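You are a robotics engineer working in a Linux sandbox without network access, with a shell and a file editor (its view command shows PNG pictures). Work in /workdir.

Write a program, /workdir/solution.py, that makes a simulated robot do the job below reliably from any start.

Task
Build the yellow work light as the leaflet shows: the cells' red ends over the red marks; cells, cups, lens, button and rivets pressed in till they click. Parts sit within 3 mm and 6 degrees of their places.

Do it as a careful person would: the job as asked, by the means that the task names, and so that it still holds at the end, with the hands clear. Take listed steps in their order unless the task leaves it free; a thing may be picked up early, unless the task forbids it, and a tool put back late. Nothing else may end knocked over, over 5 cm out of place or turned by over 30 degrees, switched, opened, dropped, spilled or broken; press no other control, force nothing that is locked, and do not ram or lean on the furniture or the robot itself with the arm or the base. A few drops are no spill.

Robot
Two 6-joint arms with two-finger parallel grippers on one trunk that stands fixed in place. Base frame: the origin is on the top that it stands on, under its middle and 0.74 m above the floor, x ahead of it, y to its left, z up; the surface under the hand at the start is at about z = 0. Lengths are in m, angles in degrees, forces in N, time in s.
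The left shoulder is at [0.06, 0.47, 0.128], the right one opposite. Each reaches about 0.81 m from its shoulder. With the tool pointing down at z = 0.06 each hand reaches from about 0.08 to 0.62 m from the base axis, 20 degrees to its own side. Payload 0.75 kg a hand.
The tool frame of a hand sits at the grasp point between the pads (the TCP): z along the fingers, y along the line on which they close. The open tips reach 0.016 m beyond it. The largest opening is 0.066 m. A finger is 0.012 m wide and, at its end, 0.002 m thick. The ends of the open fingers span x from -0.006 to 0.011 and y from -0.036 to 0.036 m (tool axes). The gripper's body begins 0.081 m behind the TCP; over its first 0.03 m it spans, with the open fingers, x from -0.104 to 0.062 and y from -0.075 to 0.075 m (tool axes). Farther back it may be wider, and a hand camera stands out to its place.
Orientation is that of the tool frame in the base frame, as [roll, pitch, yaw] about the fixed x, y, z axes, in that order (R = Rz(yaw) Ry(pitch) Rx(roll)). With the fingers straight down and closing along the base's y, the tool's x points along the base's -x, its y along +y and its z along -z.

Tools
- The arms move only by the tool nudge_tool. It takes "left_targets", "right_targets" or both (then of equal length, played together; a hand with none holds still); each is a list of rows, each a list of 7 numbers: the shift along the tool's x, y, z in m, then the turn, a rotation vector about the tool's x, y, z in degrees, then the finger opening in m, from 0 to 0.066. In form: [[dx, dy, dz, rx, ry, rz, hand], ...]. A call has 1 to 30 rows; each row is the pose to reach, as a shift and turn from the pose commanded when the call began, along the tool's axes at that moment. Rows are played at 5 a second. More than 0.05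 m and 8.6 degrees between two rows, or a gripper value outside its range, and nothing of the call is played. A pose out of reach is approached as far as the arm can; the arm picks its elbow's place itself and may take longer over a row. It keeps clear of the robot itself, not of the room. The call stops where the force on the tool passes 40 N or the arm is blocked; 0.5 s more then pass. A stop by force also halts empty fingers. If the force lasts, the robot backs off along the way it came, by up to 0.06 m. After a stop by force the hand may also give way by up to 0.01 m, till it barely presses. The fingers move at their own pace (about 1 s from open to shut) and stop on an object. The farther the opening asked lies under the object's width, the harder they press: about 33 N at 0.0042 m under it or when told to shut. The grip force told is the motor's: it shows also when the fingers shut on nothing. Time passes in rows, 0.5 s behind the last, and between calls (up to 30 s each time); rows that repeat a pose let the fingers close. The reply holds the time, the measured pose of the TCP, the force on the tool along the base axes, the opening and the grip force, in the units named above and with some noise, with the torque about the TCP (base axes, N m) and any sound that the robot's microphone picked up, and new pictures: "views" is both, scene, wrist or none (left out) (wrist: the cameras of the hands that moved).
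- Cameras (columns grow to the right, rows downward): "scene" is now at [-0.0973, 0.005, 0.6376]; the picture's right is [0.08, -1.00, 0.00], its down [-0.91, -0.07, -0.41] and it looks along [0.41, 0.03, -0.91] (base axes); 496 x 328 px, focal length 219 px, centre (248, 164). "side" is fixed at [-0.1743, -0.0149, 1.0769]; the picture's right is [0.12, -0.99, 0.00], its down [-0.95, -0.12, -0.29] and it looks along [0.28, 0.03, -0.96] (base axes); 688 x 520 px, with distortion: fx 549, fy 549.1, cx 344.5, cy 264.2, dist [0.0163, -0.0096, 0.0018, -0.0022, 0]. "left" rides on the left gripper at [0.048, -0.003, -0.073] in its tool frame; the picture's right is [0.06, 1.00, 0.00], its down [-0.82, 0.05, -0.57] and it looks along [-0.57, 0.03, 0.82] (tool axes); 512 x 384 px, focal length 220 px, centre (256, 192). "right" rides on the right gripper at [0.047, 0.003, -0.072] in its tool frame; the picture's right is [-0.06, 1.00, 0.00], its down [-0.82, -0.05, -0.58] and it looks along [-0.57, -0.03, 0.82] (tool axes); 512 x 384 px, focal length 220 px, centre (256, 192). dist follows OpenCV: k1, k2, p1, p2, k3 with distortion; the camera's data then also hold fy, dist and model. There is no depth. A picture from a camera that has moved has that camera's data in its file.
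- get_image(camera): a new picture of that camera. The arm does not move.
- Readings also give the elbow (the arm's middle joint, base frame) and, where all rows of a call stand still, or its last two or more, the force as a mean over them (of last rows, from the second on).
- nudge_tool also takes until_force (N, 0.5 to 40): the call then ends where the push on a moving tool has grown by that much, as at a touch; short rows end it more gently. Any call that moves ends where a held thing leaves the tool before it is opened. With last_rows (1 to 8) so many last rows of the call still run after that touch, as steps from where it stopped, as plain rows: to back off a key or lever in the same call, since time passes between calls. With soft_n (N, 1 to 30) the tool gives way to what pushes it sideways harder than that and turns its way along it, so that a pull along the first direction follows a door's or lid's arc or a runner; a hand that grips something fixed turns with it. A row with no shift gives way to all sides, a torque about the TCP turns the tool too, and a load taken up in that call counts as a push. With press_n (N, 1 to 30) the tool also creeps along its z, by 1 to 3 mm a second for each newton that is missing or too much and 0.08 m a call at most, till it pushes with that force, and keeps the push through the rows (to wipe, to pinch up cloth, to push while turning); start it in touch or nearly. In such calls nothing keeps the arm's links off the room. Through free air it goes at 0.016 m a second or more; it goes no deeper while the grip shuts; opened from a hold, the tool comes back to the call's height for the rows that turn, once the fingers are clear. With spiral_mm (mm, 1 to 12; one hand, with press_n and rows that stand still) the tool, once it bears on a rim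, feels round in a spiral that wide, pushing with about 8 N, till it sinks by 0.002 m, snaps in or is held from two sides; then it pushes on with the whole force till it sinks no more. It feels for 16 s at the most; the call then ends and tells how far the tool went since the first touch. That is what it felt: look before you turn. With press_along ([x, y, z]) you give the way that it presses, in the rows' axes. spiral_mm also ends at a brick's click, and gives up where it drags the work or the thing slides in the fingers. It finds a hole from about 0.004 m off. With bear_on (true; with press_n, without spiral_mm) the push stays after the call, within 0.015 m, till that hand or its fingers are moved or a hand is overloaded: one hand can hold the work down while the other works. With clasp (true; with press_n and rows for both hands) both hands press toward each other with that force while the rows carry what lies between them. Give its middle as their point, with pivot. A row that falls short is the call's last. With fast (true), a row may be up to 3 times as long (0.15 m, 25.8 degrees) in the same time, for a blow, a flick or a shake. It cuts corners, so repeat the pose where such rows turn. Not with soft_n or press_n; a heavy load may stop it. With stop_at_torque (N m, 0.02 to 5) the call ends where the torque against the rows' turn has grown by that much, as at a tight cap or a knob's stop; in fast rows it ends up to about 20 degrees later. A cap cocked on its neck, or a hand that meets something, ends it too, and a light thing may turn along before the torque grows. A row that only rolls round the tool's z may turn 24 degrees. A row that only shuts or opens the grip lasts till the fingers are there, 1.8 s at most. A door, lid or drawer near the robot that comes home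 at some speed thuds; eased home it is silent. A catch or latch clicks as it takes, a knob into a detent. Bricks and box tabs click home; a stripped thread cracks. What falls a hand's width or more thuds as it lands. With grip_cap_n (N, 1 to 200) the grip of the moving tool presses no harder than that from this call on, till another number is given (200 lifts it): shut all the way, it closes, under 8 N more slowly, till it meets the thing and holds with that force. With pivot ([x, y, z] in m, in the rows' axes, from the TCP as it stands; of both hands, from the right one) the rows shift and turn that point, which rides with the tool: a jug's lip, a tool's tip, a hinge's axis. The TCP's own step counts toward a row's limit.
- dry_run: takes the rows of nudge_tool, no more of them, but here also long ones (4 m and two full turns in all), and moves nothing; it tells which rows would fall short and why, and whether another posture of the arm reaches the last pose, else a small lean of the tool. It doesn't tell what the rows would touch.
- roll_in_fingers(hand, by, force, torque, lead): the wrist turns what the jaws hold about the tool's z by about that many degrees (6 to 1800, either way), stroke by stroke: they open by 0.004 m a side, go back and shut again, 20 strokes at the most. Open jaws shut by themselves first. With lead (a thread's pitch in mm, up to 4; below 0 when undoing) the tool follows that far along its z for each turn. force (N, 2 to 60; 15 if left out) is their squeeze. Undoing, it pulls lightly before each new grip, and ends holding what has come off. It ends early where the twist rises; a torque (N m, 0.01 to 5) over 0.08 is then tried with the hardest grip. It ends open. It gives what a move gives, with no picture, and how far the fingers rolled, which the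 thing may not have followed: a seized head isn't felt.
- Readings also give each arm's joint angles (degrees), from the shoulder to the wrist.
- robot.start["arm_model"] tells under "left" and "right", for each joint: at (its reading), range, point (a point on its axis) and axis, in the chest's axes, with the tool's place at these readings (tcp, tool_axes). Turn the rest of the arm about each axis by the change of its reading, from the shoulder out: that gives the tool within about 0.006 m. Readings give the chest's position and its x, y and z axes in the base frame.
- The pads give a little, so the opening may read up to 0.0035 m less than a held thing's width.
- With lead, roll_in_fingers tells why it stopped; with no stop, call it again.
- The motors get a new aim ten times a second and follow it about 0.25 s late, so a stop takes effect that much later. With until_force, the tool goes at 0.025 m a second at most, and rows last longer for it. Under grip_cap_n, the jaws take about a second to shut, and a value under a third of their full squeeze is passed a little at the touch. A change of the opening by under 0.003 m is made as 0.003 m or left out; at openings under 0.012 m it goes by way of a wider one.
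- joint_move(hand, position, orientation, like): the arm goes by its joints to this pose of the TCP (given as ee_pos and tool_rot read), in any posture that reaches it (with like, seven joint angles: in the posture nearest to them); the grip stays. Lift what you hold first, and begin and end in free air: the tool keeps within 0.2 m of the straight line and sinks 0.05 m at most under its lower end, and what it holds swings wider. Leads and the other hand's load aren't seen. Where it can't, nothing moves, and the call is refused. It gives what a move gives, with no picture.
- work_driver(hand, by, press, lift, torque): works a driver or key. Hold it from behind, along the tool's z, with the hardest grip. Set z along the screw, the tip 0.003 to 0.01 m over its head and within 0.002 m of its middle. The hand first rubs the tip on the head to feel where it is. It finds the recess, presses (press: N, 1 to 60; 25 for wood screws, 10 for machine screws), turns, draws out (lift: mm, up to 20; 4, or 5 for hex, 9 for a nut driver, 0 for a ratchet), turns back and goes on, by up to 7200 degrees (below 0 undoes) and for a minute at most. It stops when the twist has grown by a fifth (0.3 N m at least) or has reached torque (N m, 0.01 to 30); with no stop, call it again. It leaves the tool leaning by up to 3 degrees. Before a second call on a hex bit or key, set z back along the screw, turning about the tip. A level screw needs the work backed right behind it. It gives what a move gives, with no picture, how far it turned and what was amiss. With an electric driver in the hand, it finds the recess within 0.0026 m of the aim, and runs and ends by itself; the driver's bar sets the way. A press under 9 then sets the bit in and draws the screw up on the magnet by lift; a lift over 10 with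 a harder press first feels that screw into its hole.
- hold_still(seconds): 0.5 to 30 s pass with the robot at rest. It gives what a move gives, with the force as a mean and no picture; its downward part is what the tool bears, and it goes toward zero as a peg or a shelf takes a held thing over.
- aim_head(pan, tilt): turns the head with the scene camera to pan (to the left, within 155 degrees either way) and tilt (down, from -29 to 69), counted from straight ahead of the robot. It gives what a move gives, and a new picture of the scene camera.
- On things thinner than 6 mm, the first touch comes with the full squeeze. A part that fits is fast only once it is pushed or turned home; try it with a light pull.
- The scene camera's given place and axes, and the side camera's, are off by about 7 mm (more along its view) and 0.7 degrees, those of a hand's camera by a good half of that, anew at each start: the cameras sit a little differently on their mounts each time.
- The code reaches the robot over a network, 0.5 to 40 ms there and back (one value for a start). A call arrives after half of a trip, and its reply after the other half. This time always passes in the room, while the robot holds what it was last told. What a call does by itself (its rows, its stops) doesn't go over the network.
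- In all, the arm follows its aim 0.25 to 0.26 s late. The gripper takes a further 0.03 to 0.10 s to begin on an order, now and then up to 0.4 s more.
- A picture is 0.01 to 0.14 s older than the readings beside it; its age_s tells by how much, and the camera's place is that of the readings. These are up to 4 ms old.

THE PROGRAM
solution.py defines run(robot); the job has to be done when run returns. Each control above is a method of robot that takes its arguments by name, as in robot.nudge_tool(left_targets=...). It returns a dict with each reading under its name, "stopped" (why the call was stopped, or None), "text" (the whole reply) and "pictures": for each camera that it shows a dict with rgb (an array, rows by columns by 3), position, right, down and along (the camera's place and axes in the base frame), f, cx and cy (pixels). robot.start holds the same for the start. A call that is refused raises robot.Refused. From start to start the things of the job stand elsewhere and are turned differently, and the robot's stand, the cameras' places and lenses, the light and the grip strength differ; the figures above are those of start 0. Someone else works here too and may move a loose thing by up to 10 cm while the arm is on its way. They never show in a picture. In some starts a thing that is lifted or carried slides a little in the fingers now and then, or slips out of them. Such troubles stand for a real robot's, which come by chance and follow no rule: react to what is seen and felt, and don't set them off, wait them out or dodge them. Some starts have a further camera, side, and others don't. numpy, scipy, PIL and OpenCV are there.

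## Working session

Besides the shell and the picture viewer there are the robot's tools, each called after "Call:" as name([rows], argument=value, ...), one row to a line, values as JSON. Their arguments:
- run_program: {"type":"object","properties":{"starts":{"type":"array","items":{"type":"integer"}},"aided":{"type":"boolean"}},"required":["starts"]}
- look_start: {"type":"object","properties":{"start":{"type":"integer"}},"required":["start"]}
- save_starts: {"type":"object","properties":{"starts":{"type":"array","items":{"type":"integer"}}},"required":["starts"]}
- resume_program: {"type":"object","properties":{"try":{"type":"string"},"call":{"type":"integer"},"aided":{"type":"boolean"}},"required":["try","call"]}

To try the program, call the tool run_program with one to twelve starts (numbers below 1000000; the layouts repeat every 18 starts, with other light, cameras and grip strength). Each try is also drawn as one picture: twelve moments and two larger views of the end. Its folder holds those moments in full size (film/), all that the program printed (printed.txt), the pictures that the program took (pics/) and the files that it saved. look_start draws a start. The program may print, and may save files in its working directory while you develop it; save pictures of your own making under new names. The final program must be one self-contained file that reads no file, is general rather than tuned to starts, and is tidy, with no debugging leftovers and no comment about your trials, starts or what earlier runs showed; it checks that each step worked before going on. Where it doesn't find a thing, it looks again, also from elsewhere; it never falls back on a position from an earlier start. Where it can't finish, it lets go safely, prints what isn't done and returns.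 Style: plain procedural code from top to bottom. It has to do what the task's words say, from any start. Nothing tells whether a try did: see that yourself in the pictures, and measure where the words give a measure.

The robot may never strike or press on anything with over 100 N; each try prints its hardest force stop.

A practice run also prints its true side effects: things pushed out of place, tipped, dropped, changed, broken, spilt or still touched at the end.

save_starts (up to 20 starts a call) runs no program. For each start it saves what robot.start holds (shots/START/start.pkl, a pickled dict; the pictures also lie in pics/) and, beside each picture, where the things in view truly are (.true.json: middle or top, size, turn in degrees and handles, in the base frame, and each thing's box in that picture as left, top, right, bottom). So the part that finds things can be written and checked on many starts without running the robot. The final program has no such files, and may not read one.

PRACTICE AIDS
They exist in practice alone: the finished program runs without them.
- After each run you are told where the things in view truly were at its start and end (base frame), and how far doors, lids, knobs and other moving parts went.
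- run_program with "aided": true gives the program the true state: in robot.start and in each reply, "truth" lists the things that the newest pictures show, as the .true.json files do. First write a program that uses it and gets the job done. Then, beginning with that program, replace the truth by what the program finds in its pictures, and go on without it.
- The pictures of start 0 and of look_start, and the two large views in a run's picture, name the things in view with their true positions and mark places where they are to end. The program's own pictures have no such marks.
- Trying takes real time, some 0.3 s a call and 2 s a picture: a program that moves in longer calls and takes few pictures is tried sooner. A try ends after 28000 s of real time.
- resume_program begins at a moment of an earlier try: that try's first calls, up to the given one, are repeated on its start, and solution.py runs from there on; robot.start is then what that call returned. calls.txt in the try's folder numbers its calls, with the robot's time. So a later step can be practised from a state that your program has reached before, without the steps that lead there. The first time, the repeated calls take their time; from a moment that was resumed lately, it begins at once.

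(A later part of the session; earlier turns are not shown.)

View /workdir/v/a.png

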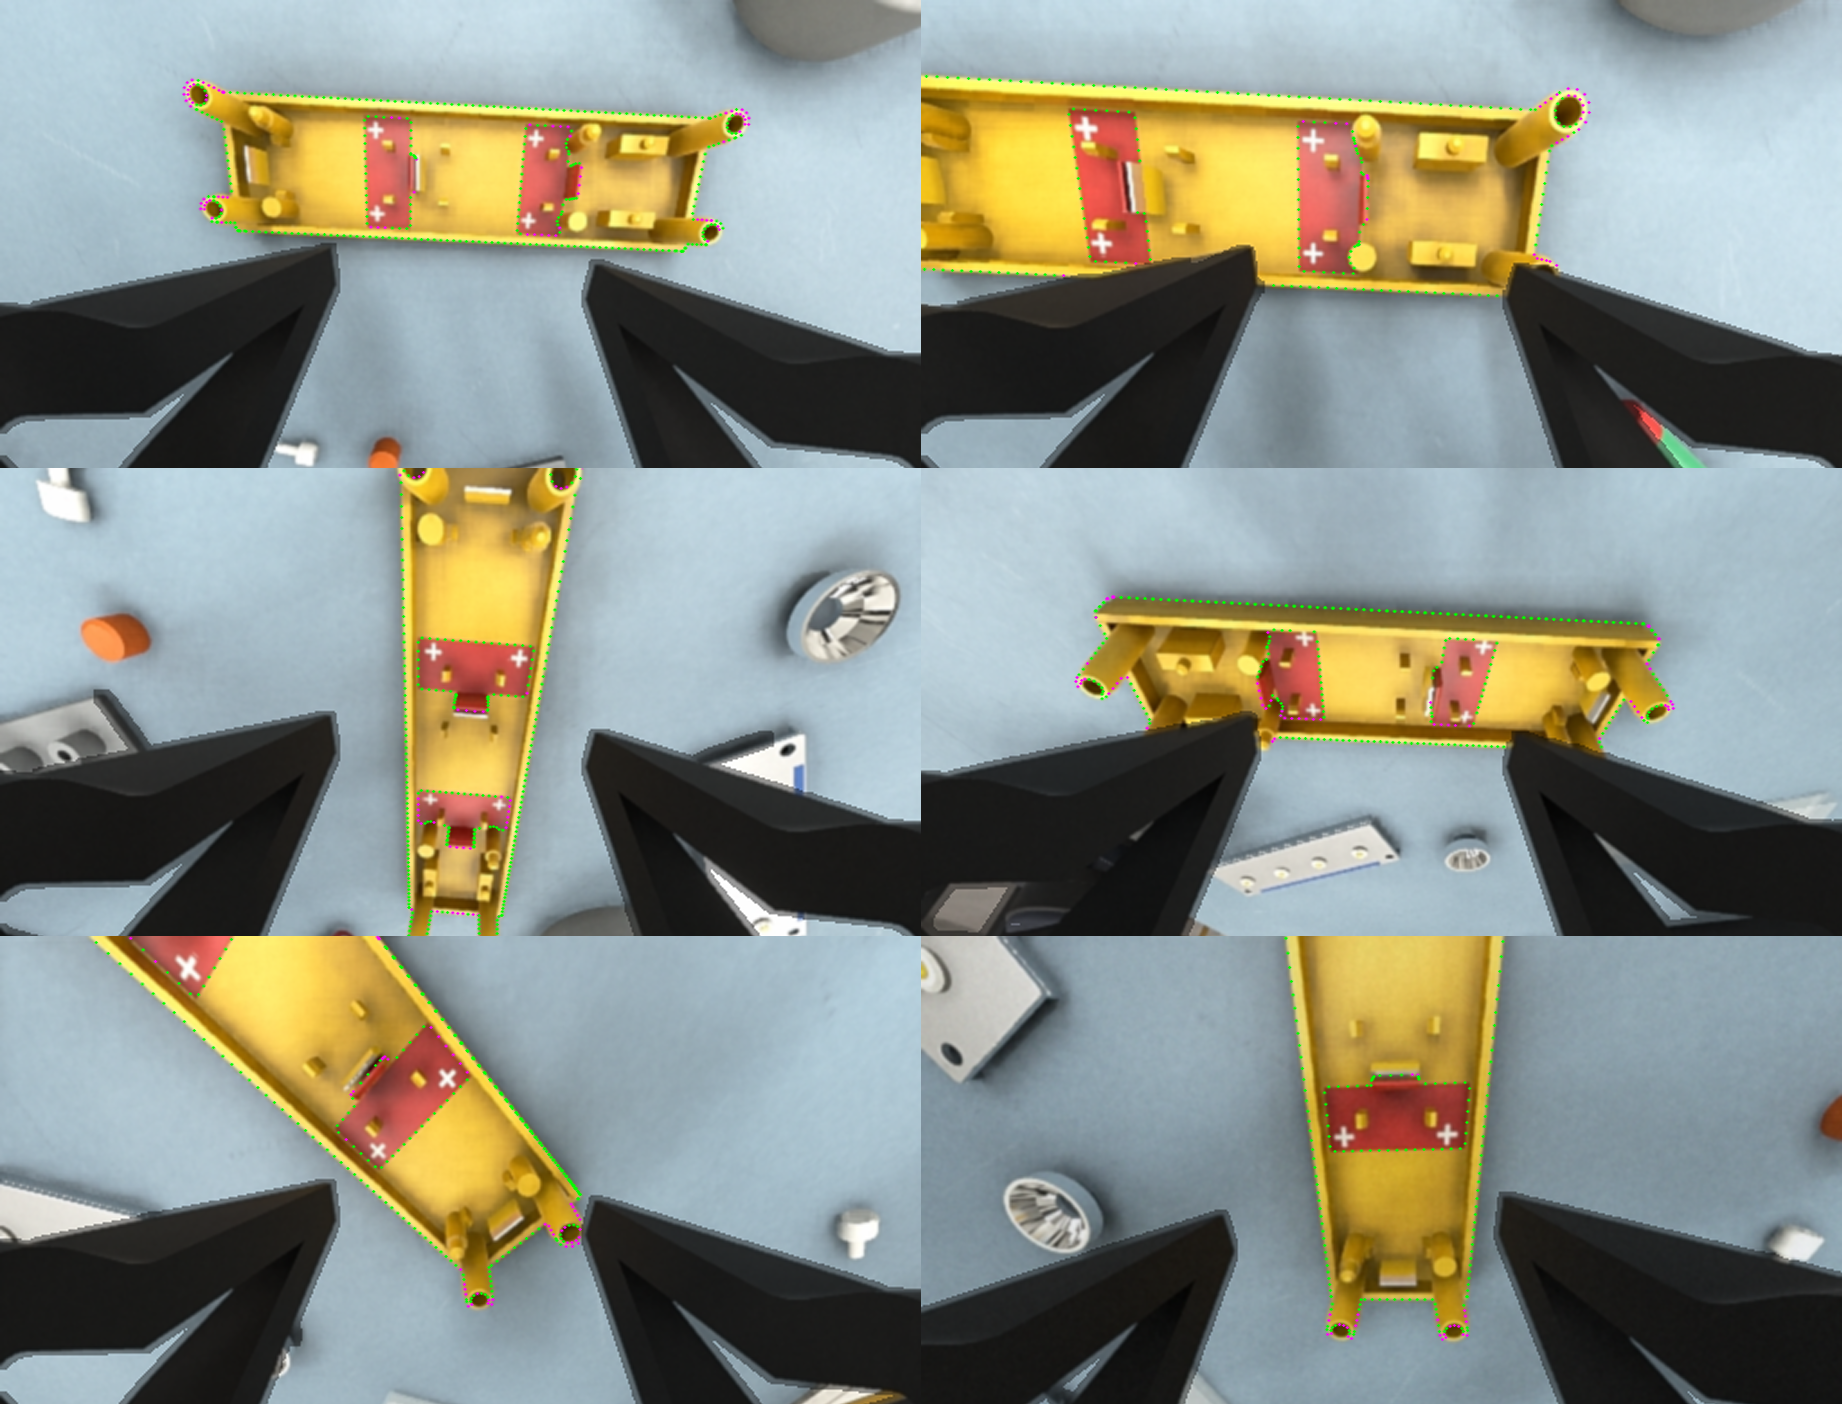

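```bash
cd /workdir; ls; ls runs src tools exp; cat src/10_geom.py src/20_shapes.py src/30_vision.py
```

```text
exp
pics
runs
shots
solution.py
src
start0
tools
v
exp:
e1.py
e2.py
e3.py
look.py
shapes0.py

runs:
002_start10
003_start0
004_start14
005_start14

src:
10_geom.py
20_shapes.py
30_vision.py

tools:
ba_back.py
base.py
data.py
dev.py
kin.py
mk.sh
mont.py
truth.py
import cv2
import numpy as np
from scipy.spatial.transform import Rotation

# Lengths are in mm and angles in degrees, except where they meet the robot's own calls.
# A pose is a 4 x 4 matrix; a step is a shift and a rotation vector in a pose's own axes.

RAD = np.pi / 180


def shift(x=0.0, y=0.0, z=0.0):
    pose = np.eye(4)
    pose[:3, 3] = x, y, z
    return pose


def turn(x=0.0, y=0.0, z=0.0):
    pose = np.eye(4)
    pose[:3, :3] = cv2.Rodrigues(np.array([x, y, z], float) * RAD)[0]
    return pose


def inv(pose):
    back = np.eye(4)
    back[:3, :3] = pose[:3, :3].T
    back[:3, 3] = -pose[:3, :3].T @ pose[:3, 3]
    return back


def apply(pose, points):
    return np.asarray(points, float) @ pose[:3, :3].T + pose[:3, 3]


def stepped(pose, step):
    return pose @ shift(*step[:3]) @ turn(*step[3:])


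def step_between(a, b):
    between = inv(a) @ b
    return np.r_[between[:3, 3], Rotation.from_matrix(between[:3, :3]).as_rotvec(degrees=True)]


def flat(x, y, yaw, z=0.0):
    return shift(x, y, z) @ turn(z=yaw)


def heading(vector):
    return np.arctan2(vector[1], vector[0]) / RAD


def wrap(angle):
    return (angle + 180) % 360 - 180


def unit(vectors):
    return vectors / np.maximum(np.linalg.norm(vectors, axis=-1, keepdims=True), 1e-9)


def angle_between(a, b):
    return np.arccos(np.clip(unit(a) @ unit(b), -1, 1)) / RAD


# ---------------------------------------------------------------------------------------------
# The parts' shapes, as boxes and upright cones
# ---------------------------------------------------------------------------------------------

# Each surface's colour beside the mat's: the middle and spread of the logarithms of its
# brightness, of red over blue, and of green over both.
COLOURS = {
    "mat": ((-0.15, 0.0, 0.0), (0.3, 0.07, 0.04)),
    "yellow": ((-0.1, 1.5, 0.45), (0.45, 0.55, 0.2)),
    "bore": ((-1.2, 1.5, 0.4), (0.4, 0.6, 0.25)),
    "red": ((-0.4, 1.05, -0.45), (0.4, 0.4, 0.2)),
    "orange": ((-0.5, 1.6, -0.1), (0.4, 0.5, 0.2)),
    "green": ((-0.3, 0.0, 0.4), (0.45, 0.25, 0.2)),
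    "white": ((0.3, 0.3, 0.0), (0.25, 0.1, 0.05)),
    "grey": ((0.0, 0.3, 0.0), (0.25, 0.08, 0.04)),
    "black": ((-1.0, 0.28, 0.0), (0.4, 0.15, 0.06)),
    "hole": ((-1.8, 0.25, 0.0), (0.4, 0.25, 0.1)),
    "blue": ((-0.3, -0.4, -0.05), (0.35, 0.25, 0.1)),
    "lens": ((0.2, 0.18, 0.0), (0.15, 0.08, 0.04)),
    "chrome": ((0.0, 0.3, 0.0), (0.7, 0.1, 0.05)),
    "amber": ((0.1, 1.0, 0.25), (0.3, 0.4, 0.15)),
}
SURFACES = list(COLOURS)


def box(x0, x1, y0, y1, z0, z1, surface, edges=True):
    return "box", (min(x0, x1), min(y0, y1), z0, max(x0, x1), max(y0, y1), z1), surface, edges


def cone(x, y, z0, z1, r0, r1, surface, edges=True):
    return "cone", (x, y, z0, z1, r0, r1), surface, edges


def spot(x, y, z, radius, surface):
    return cone(x, y, z, z + 0.02, radius, radius, surface)


def along_line(a, b, spacing):
    a, b = np.array(a, float), np.array(b, float)
    count = max(1, int(np.linalg.norm(b - a) / spacing))
    points = a + np.outer((np.arange(count) + 0.5) / count, b - a)
    return np.c_[points, np.tile(unit(b - a), (count, 1))]


def shape(solids, spacing):
    """Gathers solids into arrays, with points and directions along their sharp edges."""
    edges = []
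    for kind, size, _, _ in (solid for solid in solids if solid[3]):
        if kind == "box":
            x0, y0, z0, x1, y1, z1 = size
            ring = [(x0, y0), (x1, y0), (x1, y1), (x0, y1)]
            for a, b in zip(ring, ring[1:] + ring[:1]):
                edges.append(along_line((*a, z1), (*b, z1), spacing))
                if z1 - z0 > 0.3:
                    edges += [along_line((*a, z0), (*b, z0), spacing), along_line((*a, z0), (*a, z1), spacing)]
        else:
            x, y, z0, z1, r0, r1 = size
            for z, r in [(z1, r1), (z0, r0)][:1 + (z1 - z0 > 0.3)]:
                a = np.linspace(0, 2 * np.pi, max(14, int(2 * np.pi * r / spacing)), endpoint=False)
                edges.append(np.c_[x + r * np.cos(a), y + r * np.sin(a), z + 0 * a, -np.sin(a), np.cos(a), 0 * a])
    boxes, cones = ([solid for solid in solids if solid[0] == kind] for kind in ("box", "cone"))
    return {
        "boxes": np.array([solid[1] for solid in boxes], np.float32).reshape(-1, 6),
        "cones": np.array([solid[1] for solid in cones], float).reshape(-1, 6),
        "flanks": [solid[1] for solid in cones if solid[3] and solid[1][3] - solid[1][2] > 2],
        "surfaces": np.array([SURFACES.index(solid[2]) for solid in boxes + cones]),
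        "edges": np.vstack(edges),
        "spacing": spacing,
    }


# ---------------------------------------------------------------------------------------------
# Fitting shapes to pictures
# ---------------------------------------------------------------------------------------------

def colour_features(rgb):
    """Brightness and two colour ratios of every pixel, counted from the blue mat's."""
    r, g, b = np.log(rgb + 8).transpose(2, 0, 1)
    features = np.dstack([(r + g + b) / 3, r - b, g - (r + b) / 2])
    some = features[::4, ::4].reshape(-1, 3)
    mat = some[(some[:, 0] > 4.2) & (some[:, 1] < -0.1) & (abs(some[:, 2]) < 0.12)]
    if len(mat) < 50:
        return features - np.float32([5.0, -0.27, 0.02])
    return features - np.median(mat, axis=0)


def make_view(picture, pose):
    rgb = cv2.GaussianBlur(np.asarray(picture["rgb"], np.float32), (0, 0), 0.7)
    return {
        "rgb": rgb,
        "features": colour_features(rgb),
        "pose": pose,
        "f": picture["f"],
        "centre": np.array([picture["cx"], picture["cy"]]) - 0.5,
        "open": np.ones(rgb.shape[:2], np.float32),
        "maps": {},
    }


def project(view, points):
    """Pixels of points given in the camera's axes."""
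    return view["centre"] + view["f"] * points[..., :2] / np.maximum(points[..., 2:], 1.0)


def rays(view, pixels):
    pixels = np.asarray(pixels, float)
    return np.concatenate([(pixels - view["centre"]) / view["f"], np.ones(pixels.shape[:-1] + (1,))], axis=-1)


def sample(image, pixels):
    spots = np.ascontiguousarray(pixels, np.float32).reshape(len(pixels), -1, 2)
    return cv2.remap(image, spots, None, cv2.INTER_LINEAR).reshape(pixels.shape[:-1] + image.shape[2:])


def likeness(view, surface):
    if surface not in view["maps"]:
        middle, spread = np.float32(COLOURS[SURFACES[surface]])
        off = (view["features"] - middle) / spread
        view["maps"][surface] = (1 + np.einsum("ijk,ijk->ij", off, off) / 6) ** -4.5
    return view["maps"][surface]


def share(view, inner, outer):
    """For each pixel, how surely it shows the surface `inner` rather than `outer` or a stranger."""
    if (inner, outer) not in view["maps"]:
        own = likeness(view, inner)
        view["maps"][inner, outer] = own / (own + likeness(view, outer) + 0.004)
    return view["maps"][inner, outer]


def cast(solid, origin, directions):
    """Where rays first meet a shape: their lengths and the surfaces that they meet."""
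    d = np.where(abs(directions) < 1e-9, 1e-9, directions)
    boxes, slow = solid["boxes"], np.float32(1 / d)
    enter, leave = np.float32(0), np.float32(np.inf)
    for axis in range(3):
        a = np.float32(boxes[:, axis] - origin[axis]) * slow[:, axis, None]
        b = np.float32(boxes[:, axis + 3] - origin[axis]) * slow[:, axis, None]
        enter, leave = np.maximum(enter, np.minimum(a, b)), np.minimum(leave, np.maximum(a, b))
    x, y, z0, z1, r0, r1 = solid["cones"].T
    dx, dy, dz = d[:, :1], d[:, 1:2], d[:, 2:]
    x, y, slope = origin[0] - x, origin[1] - y, (r1 - r0) / (z1 - z0)
    r = r0 + slope * (origin[2] - z0)
    a, b, c = dx * dx + dy * dy - (slope * dz) ** 2, x * dx + y * dy - r * slope * dz, x * x + y * y - r * r
    low, high = (z0 - origin[2]) / dz, (z1 - origin[2]) / dz
    first, last = np.minimum(low, high), np.maximum(low, high)
    with np.errstate(invalid="ignore", divide="ignore"):
        flank = (-b - np.sqrt(b * b - a * c)) / a
        flank = np.where((flank >= first) & (flank <= last), flank, np.inf)
    cones = np.where((a * first + 2 * b) * first + c <= 0, first, flank)
    lengths = np.c_[np.where(enter <= leave, enter, np.inf), np.where(cones > 0, cones, np.inf)]
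    nearest = lengths.argmin(axis=1)
    return lengths[np.arange(len(d)), nearest], solid["surfaces"][nearest]


def render(view, bodies, pixels):
    """The depth, the surface and the body's number that the camera would see at these pixels."""
    directions = rays(view, pixels)
    depth, surface, owner = np.full(len(pixels), np.inf), np.zeros(len(pixels), int), np.full(len(pixels), -1)
    for number, (solid, pose) in enumerate(bodies):
        eye = inv(pose) @ view["pose"]
        lengths, surfaces = cast(solid, eye[:3, 3], directions @ eye[:3, :3].T)
        nearer = lengths < depth
        depth[nearer], surface[nearer], owner[nearer] = lengths[nearer], surfaces[nearer], number
    return depth, surface, owner


def image_normals(view, seen, edges):
    pixels = project(view, apply(seen, edges[:, :3]))
    ahead = project(view, apply(seen, edges[:, :3] + 0.1 * edges[:, 3:])) - pixels
    return pixels, unit(ahead)[:, ::-1] * (1, -1), np.linalg.norm(ahead, axis=1) * 10


def outline(view, solid, pose, others=()):
    """The shape's visible edges between two surfaces; each one's normal leads from `inner` to `outer`."""
    seen = inv(view["pose"]) @ pose
    eye = inv(seen)[:3, 3]
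    edges = [solid["edges"]]
    for x, y, z0, z1, r0, r1 in solid["flanks"]:
        radius, distance = r0 + (r1 - r0) * (eye[2] - z0) / (z1 - z0), np.hypot(eye[0] - x, eye[1] - y)
        for side in (-1, 1) if distance > abs(radius) + 0.5 else ():
            a = np.arctan2(eye[1] - y, eye[0] - x) + side * np.arccos(radius / distance)
            ends = [(x + r * np.cos(a), y + r * np.sin(a), z) for r, z in ((r0, z0), (r1, z1))]
            edges.append(along_line(*ends, solid["spacing"]))
    edges = np.vstack(edges)
    pixels, normals, stretch = image_normals(view, seen, edges)
    depth = apply(seen, edges[:, :3])[:, 2]
    keep = (depth > 20) & (sample(view["open"], pixels) > 0.99)
    edges, pixels, normals, stretch, depth = (a[keep] for a in (edges, pixels, normals, stretch, depth)) if keep.any() else (
        a[:1] for a in (edges, pixels, normals, stretch, depth))
    bodies = [(solid, pose), *others]
    (near_a, face_a, own_a), (near_b, face_b, own_b) = (render(view, bodies, pixels + s * normals) for s in (-0.25, 0.25))
    flip = (own_a != 0) | ((own_b == 0) & (face_a == 0))
    edges[flip, 3:] *= -1
    normals[flip] *= -1
    inner, outer = np.where(flip, face_b, face_a), np.where(flip, face_a, face_b)
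    keep = keep.any() & (inner != outer) & (np.maximum(near_a, near_b) > depth - 1.5) & ((own_a == 0) | (own_b == 0))
    edges, pixels, normals, stretch, inner, outer = (a[keep] for a in (edges, pixels, normals, stretch, inner, outer))
    wide = (render(view, bodies, pixels - 2 * normals)[1] == inner) & (render(view, bodies, pixels + 2 * normals)[1] == outer)
    weight = np.minimum(stretch * solid["spacing"] / 3, 1)
    return {"edges": edges[wide], "inner": inner[wide], "outer": outer[wide], "weight": weight[wide]}


def shares(view, lines, pixels):
    values = np.zeros(pixels.shape[:-1], np.float32)
    for inner, outer in set(zip(lines["inner"], lines["outer"])):
        chosen = (lines["inner"] == inner) & (lines["outer"] == outer)
        values[chosen] = sample(share(view, inner, outer), pixels[chosen])
    return values


def find_edges(view, lines, pixels, normals, reach):
    """Looks along each normal for an edge of the right colours: its offset and how sure it is."""
    offsets = np.arange(-2 * round(reach) - 5, 2 * round(reach) + 6) / 2
    spots = pixels[:, None] + offsets[None, :, None] * normals[:, None]
    sideways = normals[:, None, ::-1] * (1, -1)
    profile = sum(sample(view["rgb"], spots + s * sideways) for s in (-1, 0, 1)) / 3
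    slope = np.linalg.norm(profile[:, 2:] - profile[:, :-2], axis=2)[:, 3:-3]
    inside, clear = shares(view, lines, spots), sample(view["open"], spots)
    contrast = np.maximum(inside[:, :-10] - inside[:, 10:], 0) * clear[:, :-10] * clear[:, 10:]
    before, here, after = slope[:, :-2], slope[:, 1:-1], slope[:, 2:]
    sure = np.sqrt(contrast) * (here >= before) * (here > after) * here / (here + 6)
    best = (sure * (0.2 + here / (here.max(axis=1, keepdims=True) + 1e-6)) * np.exp(-(offsets[5:-5] / reach) ** 2)).argmax(axis=1)
    before, here, after, sure = (a[np.arange(len(best)), best] for a in (before, here, after, sure))
    fraction = np.clip((after - before) / (2 * (2 * here - before - after) + 1e-6), -0.5, 0.5)
    return offsets[5:-5][best] + fraction / 2, sure


def edge_slopes(view, seen, points, normals):
    """How far each edge moves along its normal for a small step of the body."""
    at = apply(seen, points)
    pull = np.c_[normals, -(normals * at[:, :2]).sum(axis=1) / at[:, 2]] * view["f"] / at[:, 2:] @ seen[:3, :3]
    return np.c_[pull, np.cross(points, pull) * RAD]


def belief(pose, spread, axes=None):
    """A pose with its certainty, from the spreads of its six freedoms along `axes` (the base's if none)."""
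    into = np.kron(np.eye(2), (pose if axes is None else inv(axes) @ pose)[:3, :3]) / np.array(spread, float)[:, None]
    return pose, into.T @ into


def refine(view, solid, pose, prior, others=(), reaches=(6, 4, 2.5, 2)):
    """Draws a shape's edges onto the picture's, held by a prior belief."""
    result = {"pose": pose, "score": 0.0, "count": 0.0, "certainty": np.zeros((6, 6))}
    for number, reach in enumerate(reaches):
        if number in (0, len(reaches) // 2):
            lines = outline(view, solid, pose, others)
        if len(lines["edges"]) < 6:
            return dict(result, score=0.0)
        points, seen = lines["edges"][:, :3], inv(view["pose"]) @ pose
        pixels, normals, _ = image_normals(view, seen, lines["edges"])
        offsets, sure = find_edges(view, lines, pixels, normals, reach)
        found = pixels + offsets[:, None] * normals
        for scale in (reach / 2, reach / 3, reach / 4):
            seen = inv(view["pose"]) @ pose
            miss = ((found - project(view, apply(seen, points))) * normals).sum(axis=1)
            weight = lines["weight"] * sure / (1 + (miss / scale) ** 2) ** 2
            slopes = edge_slopes(view, seen, points, normals)
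            certainty = slopes.T @ (slopes * weight[:, None])
            pose = stepped(pose, np.linalg.solve(certainty + prior[1], slopes.T @ (weight * miss)
                                                 + prior[1] @ step_between(pose, prior[0])))
        count = (lines["weight"] * np.minimum(2 * sure, 1) * np.exp(-(miss / 1.2) ** 2)).sum()
        result = {"pose": pose, "score": count / lines["weight"].sum(), "count": count, "certainty": certainty,
                  "lines": lines, "found": found, "normals": normals, "miss": miss, "weight": weight}
    return result


def slide(view, solid, pose, radius, others=()):
    """Slides a shape's outline over the picture by up to `radius` pixels: the best match and its pose."""
    lines = outline(view, solid, pose, others)
    if len(lines["edges"]) < 6:
        return 0.0, pose
    lines = {key: value[::len(value) // 200 + 1] for key, value in lines.items()}
    pixels, normals, _ = image_normals(view, inv(view["pose"]) @ pose, lines["edges"])
    steps = np.arange(-(radius // 2), radius // 2 + 1) * 2.0
    grid = np.stack(np.meshgrid(steps, steps), axis=-1).reshape(-1, 2)
    spots = [np.float32(pixels + s * normals)[:, None] + np.float32(grid) for s in (-2, 2)]
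    match = (shares(view, lines, spots[0]) - shares(view, lines, spots[1])) * sample(view["open"], spots[1])
    score = lines["weight"] @ match / (lines["weight"].sum() + 5) * (1 - 0.1 * (grid ** 2).sum(axis=1) / (radius + 1) ** 2)
    middle = pixels.mean(axis=0)
    old, new = (view["pose"][:3, :3] @ rays(view, p) for p in (middle, middle + grid[score.argmax()]))
    depth = apply(inv(view["pose"]) @ pose, lines["edges"][:, :3])[:, 2].mean()
    level = old[2] / new[2] if max(old[2], new[2]) < -0.4 else 1.0
    return score.max(), shift(*((new * level - old) * depth)) @ pose
```

```bash
cd /workdir; for f in tools/base.py tools/kin.py tools/dev.py tools/data.py tools/mont.py tools/truth.py tools/ba_back.py exp/look.py exp/shapes0.py tools/mk.sh; do echo "#### $f"; cat $f; done
```

```text
#### tools/base.py
import numpy as np, pickle, time
from scipy.spatial.transform import Rotation as Rot
CMD={}
LOG=[]
def pose_of(r,h):
    return np.array(r[h+'_ee_pos'],float), Rot.from_euler('xyz',r[h+'_tool_rot'],degrees=True).as_matrix()
def down(yaw=0,pitch=0):
    return Rot.from_euler('z',yaw,degrees=True).as_matrix()@Rot.from_euler('y',pitch,degrees=True).as_matrix()@np.diag([-1.,1,-1])
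def init(robot):
    for h in('left','right'):
        p,R=pose_of(robot.start,h); CMD[h]=[p,R,robot.start[h+'_opening']]
    LOG.append(('start',robot.start))
def rows_to(h,p,R,op,step=0.04,turn=8.0,hold=1):
    p0,R0,o0=CMD[h]
    d=R0.T@(p-p0); rv=Rot.from_matrix(R0.T@R).as_rotvec(degrees=True)
    n=max(1,int(np.ceil(max(np.linalg.norm(d)/step,np.linalg.norm(rv)/turn))))
    return n,d,rv
def move(robot,h,p=None,R=None,op=None,views='none',step=0.04,hold=1,tag='',**kw):
    p=CMD[h][0] if p is None else np.array(p,float); R=CMD[h][1] if R is None else R; op=CMD[h][2] if op is None else op
    op=min(max(op,0),0.066)
    n,d,rv=rows_to(h,p,R,op,step)
    while n+hold>30:
        f=25/n
        move(robot,h,CMD[h][0]+CMD[h][1]@d*f,CMD[h][1]@Rot.from_rotvec(rv*f,degrees=True).as_matrix(),op,step=step,hold=0)
        n,d,rv=rows_to(h,p,R,op,step)
    rows=[[*map(float,d*k/n),*map(float,rv*k/n),float(op)] for k in range(1,n+1)]
    rows+=[rows[-1]]*hold
    if views!='none': kw['views']=views
    r=robot.nudge_tool(**{h+'_targets':rows},**kw)
    CMD[h]=[p,R,op]
    q,Q=pose_of(r,h)
    print(tag,h,'t',r['time'],'cmd',np.round(p*1000,1),'err',np.round((q-p)*1000,1),np.round(Rot.from_matrix(Q@R.T).as_rotvec(degrees=True),1),'F',r[h+'_force'],'op',r[h+'_opening'],r['stopped'])
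    LOG.append((tag,r))
    return r
def save(name='log.pkl'):
    pickle.dump(LOG,open(name,'wb'))
#### tools/kin.py
import numpy as np
from scipy.spatial.transform import Rotation as Rot
SIDE={'left':1.0,'right':-1.0}
def rx(a): c,s=np.cos(a),np.sin(a); return np.array([[1,0,0],[0,c,-s],[0,s,c]])
def ry(a): c,s=np.cos(a),np.sin(a); return np.array([[c,0,s],[0,1,0],[-s,0,c]])
def rz(a): c,s=np.cos(a),np.sin(a); return np.array([[c,-s,0],[s,c,0],[0,0,1]])
L1,LO,L2,L3=0.3,0.05955,0.3,0.1998
def fk(h,q,full=False):
    # canonical joints: azimuth, shoulder, elbow, roll, pitch, roll
    S=np.array([0.06,0.47*SIDE[h],0.1281])
    R1=rz(q[0]); R2=R1@ry(q[1]); E=S+R2@[LO,0,L1]; R3=R2@ry(q[2]); W=E+R3@[0,0,L2]
    R4=R3@rz(q[3]); R5=R4@ry(q[4]); R6=R5@rz(q[5]); P=W+R6[:,2]*L3
    if not full: return P,R6
    ax=np.array([R1[:,2],R2[:,1],R3[:,1],R4[:,2],R5[:,1],R6[:,2]]); pt=np.array([S,S,E,W,W,W])
    return P,R6,ax,pt
def jac(h,q):
    P,R,ax,pt=fk(h,q,True)
    return np.vstack([np.cross(ax,P-pt).T,ax.T])
def ik(h,P,R):
    W=P-R[:,2]*L3-np.array([0.06,0.47*SIDE[h],0.1281])
    a=np.arctan2(W[1],W[0]); r=np.hypot(W[0],W[1]); d=np.hypot(r,W[2]); U=np.hypot(L1,LO); o=np.arctan2(LO,L1)
    c=(d*d-U*U-L2*L2)/(2*U*L2)
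    if abs(c)>1: return None
    b=np.arccos(c)
    s=np.arctan2(r,W[2])-np.arctan2(L2*np.sin(b),U+L2*np.cos(b))-o; e=b+o
    M=(rz(a)@ry(s+e)).T@R
    return np.array([a,s,e,np.arctan2(M[1,2],M[0,2]),np.arccos(np.clip(M[2,2],-1,1)),np.arctan2(M[2,1],-M[2,0])])
#### tools/dev.py
import sys,glob,time
sys.path.insert(0,'/workdir/tools')
for _f in('10_geom','20_shapes','30_vision'): exec(open(f'/workdir/src/{_f}.py').read())
from data import *
from mont import mont
np.set_printoptions(precision=2,suppress=True,linewidth=200)
def given(p):
    T=np.eye(4); T[:3,:3]=Rotation.from_matrix(np.array([p['right'],p['down'],p['along']]).T).as_matrix(); T[:3,3]=np.array(p['position'])*1000; return T
def toolpose(r,h):
    T=np.eye(4); T[:3,:3]=Rotation.from_euler('xyz',r[h+'_tool_rot'],degrees=True).as_matrix(); T[:3,3]=np.array(r[h+'_ee_pos'])*1000; return T
def draw(view,res,s=2,box=None,txt=''):
    im=np.clip(view['rgb'][:,:,::-1]*(0.6+0.4*view['open'][:,:,None]),0,255).astype(np.uint8); im=cv2.resize(im,None,fx=s,fy=s,interpolation=cv2.INTER_CUBIC)
    for r in res if isinstance(res,list) else [res]:
        if 'lines' not in r: continue
        px=project(view,apply(inv(view['pose'])@r['pose'],r['lines']['edges'][:,:3]))
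        for p,w,lw in zip(px,r['weight'],r['lines']['weight']):
            cv2.circle(im,tuple(int(v) for v in (p+.5)*s*16-8),14,(0,255,0) if w>0.2*lw else (255,0,255),-1,cv2.LINE_AA,4)
    if box is not None: im=im[int(box[1]*s):int(box[3]*s),int(box[0]*s):int(box[2]*s)]
    return label(im,txt)
def dark_mask(view):
    d=(view['features'][:,:,0]<-0.7)&(abs(view['features'][:,:,1]-0.25)<0.35); d[:120]=0
    n,lab=cv2.connectedComponents(d.astype(np.uint8)); m=np.isin(lab,[k for k in set(lab[-1])|set(lab[200:,0])|set(lab[200:,-1]) if k])
    view['open']=1-cv2.dilate(m.astype(np.uint8),np.ones((7,7))).astype(np.float32)
#### tools/data.py
import pickle,glob,numpy as np,cv2
def load(run):
    d=glob.glob(f'/workdir/runs/{run:03d}_*')[0]
    L=pickle.load(open(d+'/log.pkl','rb')); out=[]
    for tag,r in L:
        for c,p in r['pictures'].items():
            out.append(dict(tag=tag,cam=c,pic=p,r=r,run=run))
    return out
def bgr(v): return np.ascontiguousarray(v['pic']['rgb'][:,:,::-1])
def label(im,t):
    im=im.copy(); cv2.putText(im,str(t),(4,18),0,0.6,(0,0,0),3); cv2.putText(im,str(t),(4,18),0,0.6,(0,255,255),1); return im
def grid(im,box,s,step=10):
    x0,y0,x1,y1=box; z=cv2.resize(im[y0:y1,x0:x1],None,fx=s,fy=s,interpolation=cv2.INTER_CUBIC)
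    for x in range(-(-x0//step)*step,x1,step):
        X=int((x-x0)*s)
        cv2.line(z,(X,0),(X,8),(0,0,0),1)
        if x%(2*step)==0: cv2.putText(z,str(x),(X-12,22),0,0.4,(0,0,0),1)
        for y in range(-(-y0//step)*step,y1,step): cv2.circle(z,(X,int((y-y0)*s)),1,(255,0,255),-1)
    for y in range(-(-y0//step)*step,y1,step):
        Y=int((y-y0)*s); cv2.putText(z,str(y),(0,Y+4),0,0.4,(0,0,0),1)
    return z
#### tools/mont.py
import sys, cv2, numpy as np
def mont(files, out, cols, scale=1.0, crop=None):
    ims=[]
    for f in files:
        im=cv2.imread(f) if isinstance(f,str) else f
        if crop: im=im[crop[1]:crop[3],crop[0]:crop[2]]
        im=cv2.resize(im,None,fx=scale,fy=scale,interpolation=cv2.INTER_CUBIC if scale>1 else cv2.INTER_AREA)
        ims.append(im)
    h=max(i.shape[0] for i in ims); w=max(i.shape[1] for i in ims)
    rows=(len(ims)+cols-1)//cols
    M=np.zeros((rows*h,cols*w,3),np.uint8)
    for k,i in enumerate(ims):
        M[k//cols*h:k//cols*h+i.shape[0],k%cols*w:k%cols*w+i.shape[1]]=i
    cv2.imwrite(out,M)
if __name__=='__main__':
    out,cols,scale=sys.argv[1],int(sys.argv[2]),float(sys.argv[3])
    a=sys.argv[4:]; crop=None
    if a[0].startswith('crop='): crop=[int(x) for x in a[0][5:].split(',')]; a=a[1:]
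    mont(a,out,cols,scale,crop)
#### tools/truth.py
import json,glob
def truth(s):
    out=[]
    for f in sorted(glob.glob(f'/workdir/shots/{s}/pics/*.true.json')):
        for t in json.load(open(f))['things']:
            if not any(o['name']==t['name'] and o['centre']==t['centre'] for o in out): out.append(t)
    return sorted(out,key=lambda t:t['name'])
#### tools/ba_back.py
import sys; sys.path.insert(0,'tools')
from data import *; from scipy.optimize import least_squares
from scipy.spatial.transform import Rotation as Rot
np.set_printoptions(precision=2,suppress=True,linewidth=200)
V=load(5)
P={5:((90,30,0),"""pL+ 103 113;pL- 145 430;pR+ 1592 190;pR- 1524 493;A+ 593 211;A- 597 443;B+ 1038 234;B- 1017 463;aL+ 562 172;aR+ 690 182;aL- 571 480;aR- 690 484;bL+ 1011 197;bL- 986 497;bR- 1103 504;pinL+ 258 161;pinR+ 1199 212;fL- 304 427;fR- 1153 464;sw+ 1350 248;sw- 1317 459;doL+ 1278 225;diL+ 1272 275;diL- 1245 435;doL- 1241 479;diR- 1370 440;doR- 1364 485;rimL- 207 489;rimR- 1452 548;cAR+ 626 248;cAR- 629 404;cBL+ 786 258;cBL- 781 414;cBR+ 1090 273;cBR- 1072 425;w1+ 234 256;w1- 242 358;w2+ 710 280;w2- 710 380;r1+ 692 281;r1- 692 380;r2+ 1158 306;r2- 1150 400"""),
8:((50,35,675),"""pR+ 1547 808;A+ 208 856;A- 251 1176;B+ 839 889;B- 838 1203;aL+ 160 802;aR+ 345 812;aL- 221 1226;aR- 389 1232;bL+ 796 836;bL- 800 1253;bR- 965 1261;pinR+ 986 843;fR- 976 1214;sw+ 1235 902;sw- 1208 1208;doL+ 1133 869;doR+ 1326 878;diL+ 1127 941;diR+ 1318 949;diL- 1114 1170;diR- 1293 1177;doL- 1109 1234;doR- 1288 1241;cAR+ 215 905;cAR- 246 1122;cBL+ 447 915;cBL- 468 1135;cBR+ 889 941;cBR- 886 1155;w2+ 325 951;w2- 341 1091;r1+ 300 950;r1- 318 1090;r2+ 982 984;r2- 979 1122"""),
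9:((150,35,0),"""pL+ 102 91;A+ 678 240;A- 654 545;B+ 1272 275;B- 1211 573;aL+ 639 190;aR+ 813 200;aL- 611 592;aR- 772 599;bL+ 1238 226;bL- 1164 618;bR- 1318 627;pinL+ 287 163;pinR+ 1635 247;fL- 304 531;fR- 1482 590;cAR+ 746 290;cAR- 726 497;cBL+ 964 300;cBL- 935 507;cBR+ 1381 324;cBR- 1331 529;w1+ 210 298;w1- 214 435;w2+ 874 336;w2- 859 469;r1+ 850 336;r1- 836 465;r2+ 1490 371;r2- 1463 497"""),
15:((140,35,675),"""pR- 106 853;rimR- 105 716;inR- 140 758;B- 820 875;B+ 773 1186;A- 1442 910;A+ 1314 1211;bR- 686 801;bL- 873 812;bL+ 803 1224;aR- 1329 840;aL- 1510 851;aR+ 1186 1242;aL+ 1336 1248;fR- 677 887;pinR+ 654 1251;sw- 413 900;sw+ 425 1197;doR- 318 849;doL- 523 858;diR- 322 926;diL- 521 935;diR+ 340 1154;diL+ 519 1161;doR+ 344 1218;doL+ 518 1222;cBR- 765 944;cBR+ 735 1152;cBL- 1201 965;cBL+ 1130 1174;cAR- 1415 980;cAR+ 1333 1181;w2- 1305 1019;w2+ 1255 1152;r2- 668 988;r2+ 660 1118"""),
16:((10,35,0),"""pL- 1643 227;pL+ 1545 630;rimL- 1648 103;B- 398 124;B+ 496 448;A- 1059 170;A+ 1065 479;bL- 431 58;bL+ 550 491;aR- 915 96;aL- 1105 106;aR+ 947 513;aL+ 1104 520;fR- 71 125;fL- 1444 217;pinR+ 172 496;pinL+ 1405 559;w1- 1520 318;w1+ 1494 446;w2- 853 277;w2+ 868 411;r2- 171 235;r2+ 229 374"""),
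7:((150,10,700),"""pL+ 124 853;pL- 188 1322;rimL+ 117 719;A+ 743 878;A- 694 1213;B+ 1405 923;B- 1256 1250;aL+ 703 815;aR+ 900 827;aL- 650 1258;aR- 808 1268;bL+ 1386 860;bL- 1198 1293;pinL+ 317 884;fL- 350 1241;fR- 1504 1316;w1+ 240 985;w1- 254 1129;r2+ 1598 1077;r2- 1523 1211""")}
obs=[]
for v,((x0,y0,o),s) in P.items():
    for e in s.split(';'):
        n,X,Y=e.split(); 
        if n.startswith('in'): continue
        obs.append((v,n[:-1],1 if n[-1]=='+' else -1,x0+int(X)/5,y0+(int(Y)-o)/5))
names=sorted(set(o[1] for o in obs)); views=list(P)
Ro=Rot.from_euler('z',156,degrees=True).as_matrix(); To=np.array([180,36,0.])
C0={}
for v in views:
    p=V[v]['pic']; Rc=np.array([p['right'],p['down'],p['along']]).T
    C0[v]=(Ro.T@(p['position']*1000-To),Ro.T@Rc)
def res(x,w=1.0):
    X=dict(zip(names,x[:3*len(names)].reshape(-1,3))); D=x[3*len(names):-3].reshape(-1,6); r=[]
    cams={v:(C0[v][0]+d[:3],Rot.from_rotvec(d[3:],degrees=True).as_matrix()@C0[v][1]) for v,d in zip(views,D)}
    f=219.8+x[-3]
    for v,n,s,u,vv in obs:
        c,R=cams[v]; q=R.T@(X[n]*[1,s,1]-c); r+=[256+x[-2]+f*q[0]/q[2]-u,192+x[-1]+f*q[1]/q[2]-vv]
    r+=list((D/[30,30,30,10,10,10]).ravel())
    r+=[(X['rimL'][0]+105)*10,(X['rimR'][0]-105)*10,(X['rimL'][2]-X['rimR'][2])*10,(X['pL'][2]-X['pR'][2])*10,(X['pL'][2]-44.6)*10,x[-3]*w,x[-2]*w,x[-1]*w]
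    return np.array(r)
for w in(10,0.01):
    x=np.zeros(3*len(names)+6*len(views)+3)
    S=least_squares(res,x,args=(w,)); x=S.x
    print('rms',np.sqrt(np.mean(S.fun[:2*len(obs)]**2)),x[-3:])
    if w==10:
        for n,p in zip(names,x[:3*len(names)].reshape(-1,3)): print(n,p,end=' | ')
    print(x[3*len(names):-3].reshape(-1,6))
#### exp/look.py
def lookpose(T,yaw,pitch,d,ang=22):
    R=down(yaw,pitch); a=np.radians(ang)
    return np.array(T)-R@(np.array([0.048,0,-0.073])+d*np.array([-np.sin(a),0,np.cos(a)])),R
def ok(h,p,R):
    q=ik(h,p,R)
    return q is not None and q[2]>np.radians(28) and abs(q[5])<np.radians(170) and q[4]<np.radians(120) and q[2]<np.radians(170)
def jmove(robot,h,p,R,op=None,**kw):
    q0=ik(h,CMD[h][0],CMD[h][1]); q1=ik(h,p,R)
    n=int(np.ceil(np.abs(q1-q0).max()/np.radians(120)))
    for k in range(1,n):
        pp,RR=fk(h,q0+(q1-q0)*k/n); pp=CMD[h][0]+(p-CMD[h][0])/(n-k+1); pp[2]=max(pp[2],0.1)
        move(robot,h,pp,RR)
    return move(robot,h,p,R,op,**kw)
def look(robot,h,T,yaw,pitch,d,ang=22,op=None,tag='look'):
    p,R=lookpose(T,yaw,pitch,d,ang)
    if not ok(h,p,R): print('skip',T,yaw,pitch,d); return
    return jmove(robot,h,p,R,op,views='wrist',tag=tag,hold=2)
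#### exp/shapes0.py
SIDES=(-1,1)
BP=dict(L=105,W=28,H=13,fl=3.5,wall=3,px=96,py=19,ph=44.6,pr0=5.8,pr1=4.6,pb=3.2,a0=-46.7,a1=-25.8,b0=26.2,b1=47.1,rw=23.8,sl=-82.7,sr=49.3,sy=17,sh=24.3,r1=-23.6,r2=48.9,rh=18.4)
def back_shape(p):
    globals().update(p)
    s=[box(-L,L,-W,W,0,fl,'yellow')]
    for k in SIDES:
        s+=[box(-L,L,k*(W-wall),k*W,0,H,'yellow'),box(k*(L-wall),k*L,-W,W,0,H,'yellow')]
        for j in SIDES:
            s+=[cone(j*px,k*py,fl,ph,pr0,pr1,'yellow'),spot(j*px,k*py,ph,pb,'bore')]
        s+=[cone(x,k*sy,fl,sh,4,4,'yellow') for x in(sl,sr)]
        s+=[box(64.2,84.1,k*11.5,k*18.4,fl,20.5,'yellow',False)]
        s+=[box(x-2,x+2,k*9.3,k*12,fl,14,'yellow',False) for x in(-82.6,-34.6,-9.8,38.3)]
    s+=[cone(x,sy,sh,31.4,2.6,2.2,'yellow',False) for x in(sl,sr)]
    s+=[box(a0,a1,-rw,rw,fl,fl+.02,'red'),box(b0,b1,-rw,rw,fl,fl+.02,'red')]
    s+=[box(x-1.6,x+.6,-7,7,fl,rh,'red') for x in(r1,r2)]
    s+=[box(x-.6,x+1.6,-7,7,fl,rh,'yellow',False) for x in(-93.9,-20.9)]
    for x in(-41.6,31.2):
        for k in SIDES: s+=[box(x-3.6,x+3.6,k*18-.9,k*18+.9,fl,fl+.04,'white',False),box(x-.9,x+.9,k*18-3.6,k*18+3.6,fl,fl+.04,'white',False)]
    return shape(s,3)
#### tools/mk.sh
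#!/bin/bash
cat "$@" > /workdir/solution.py
```

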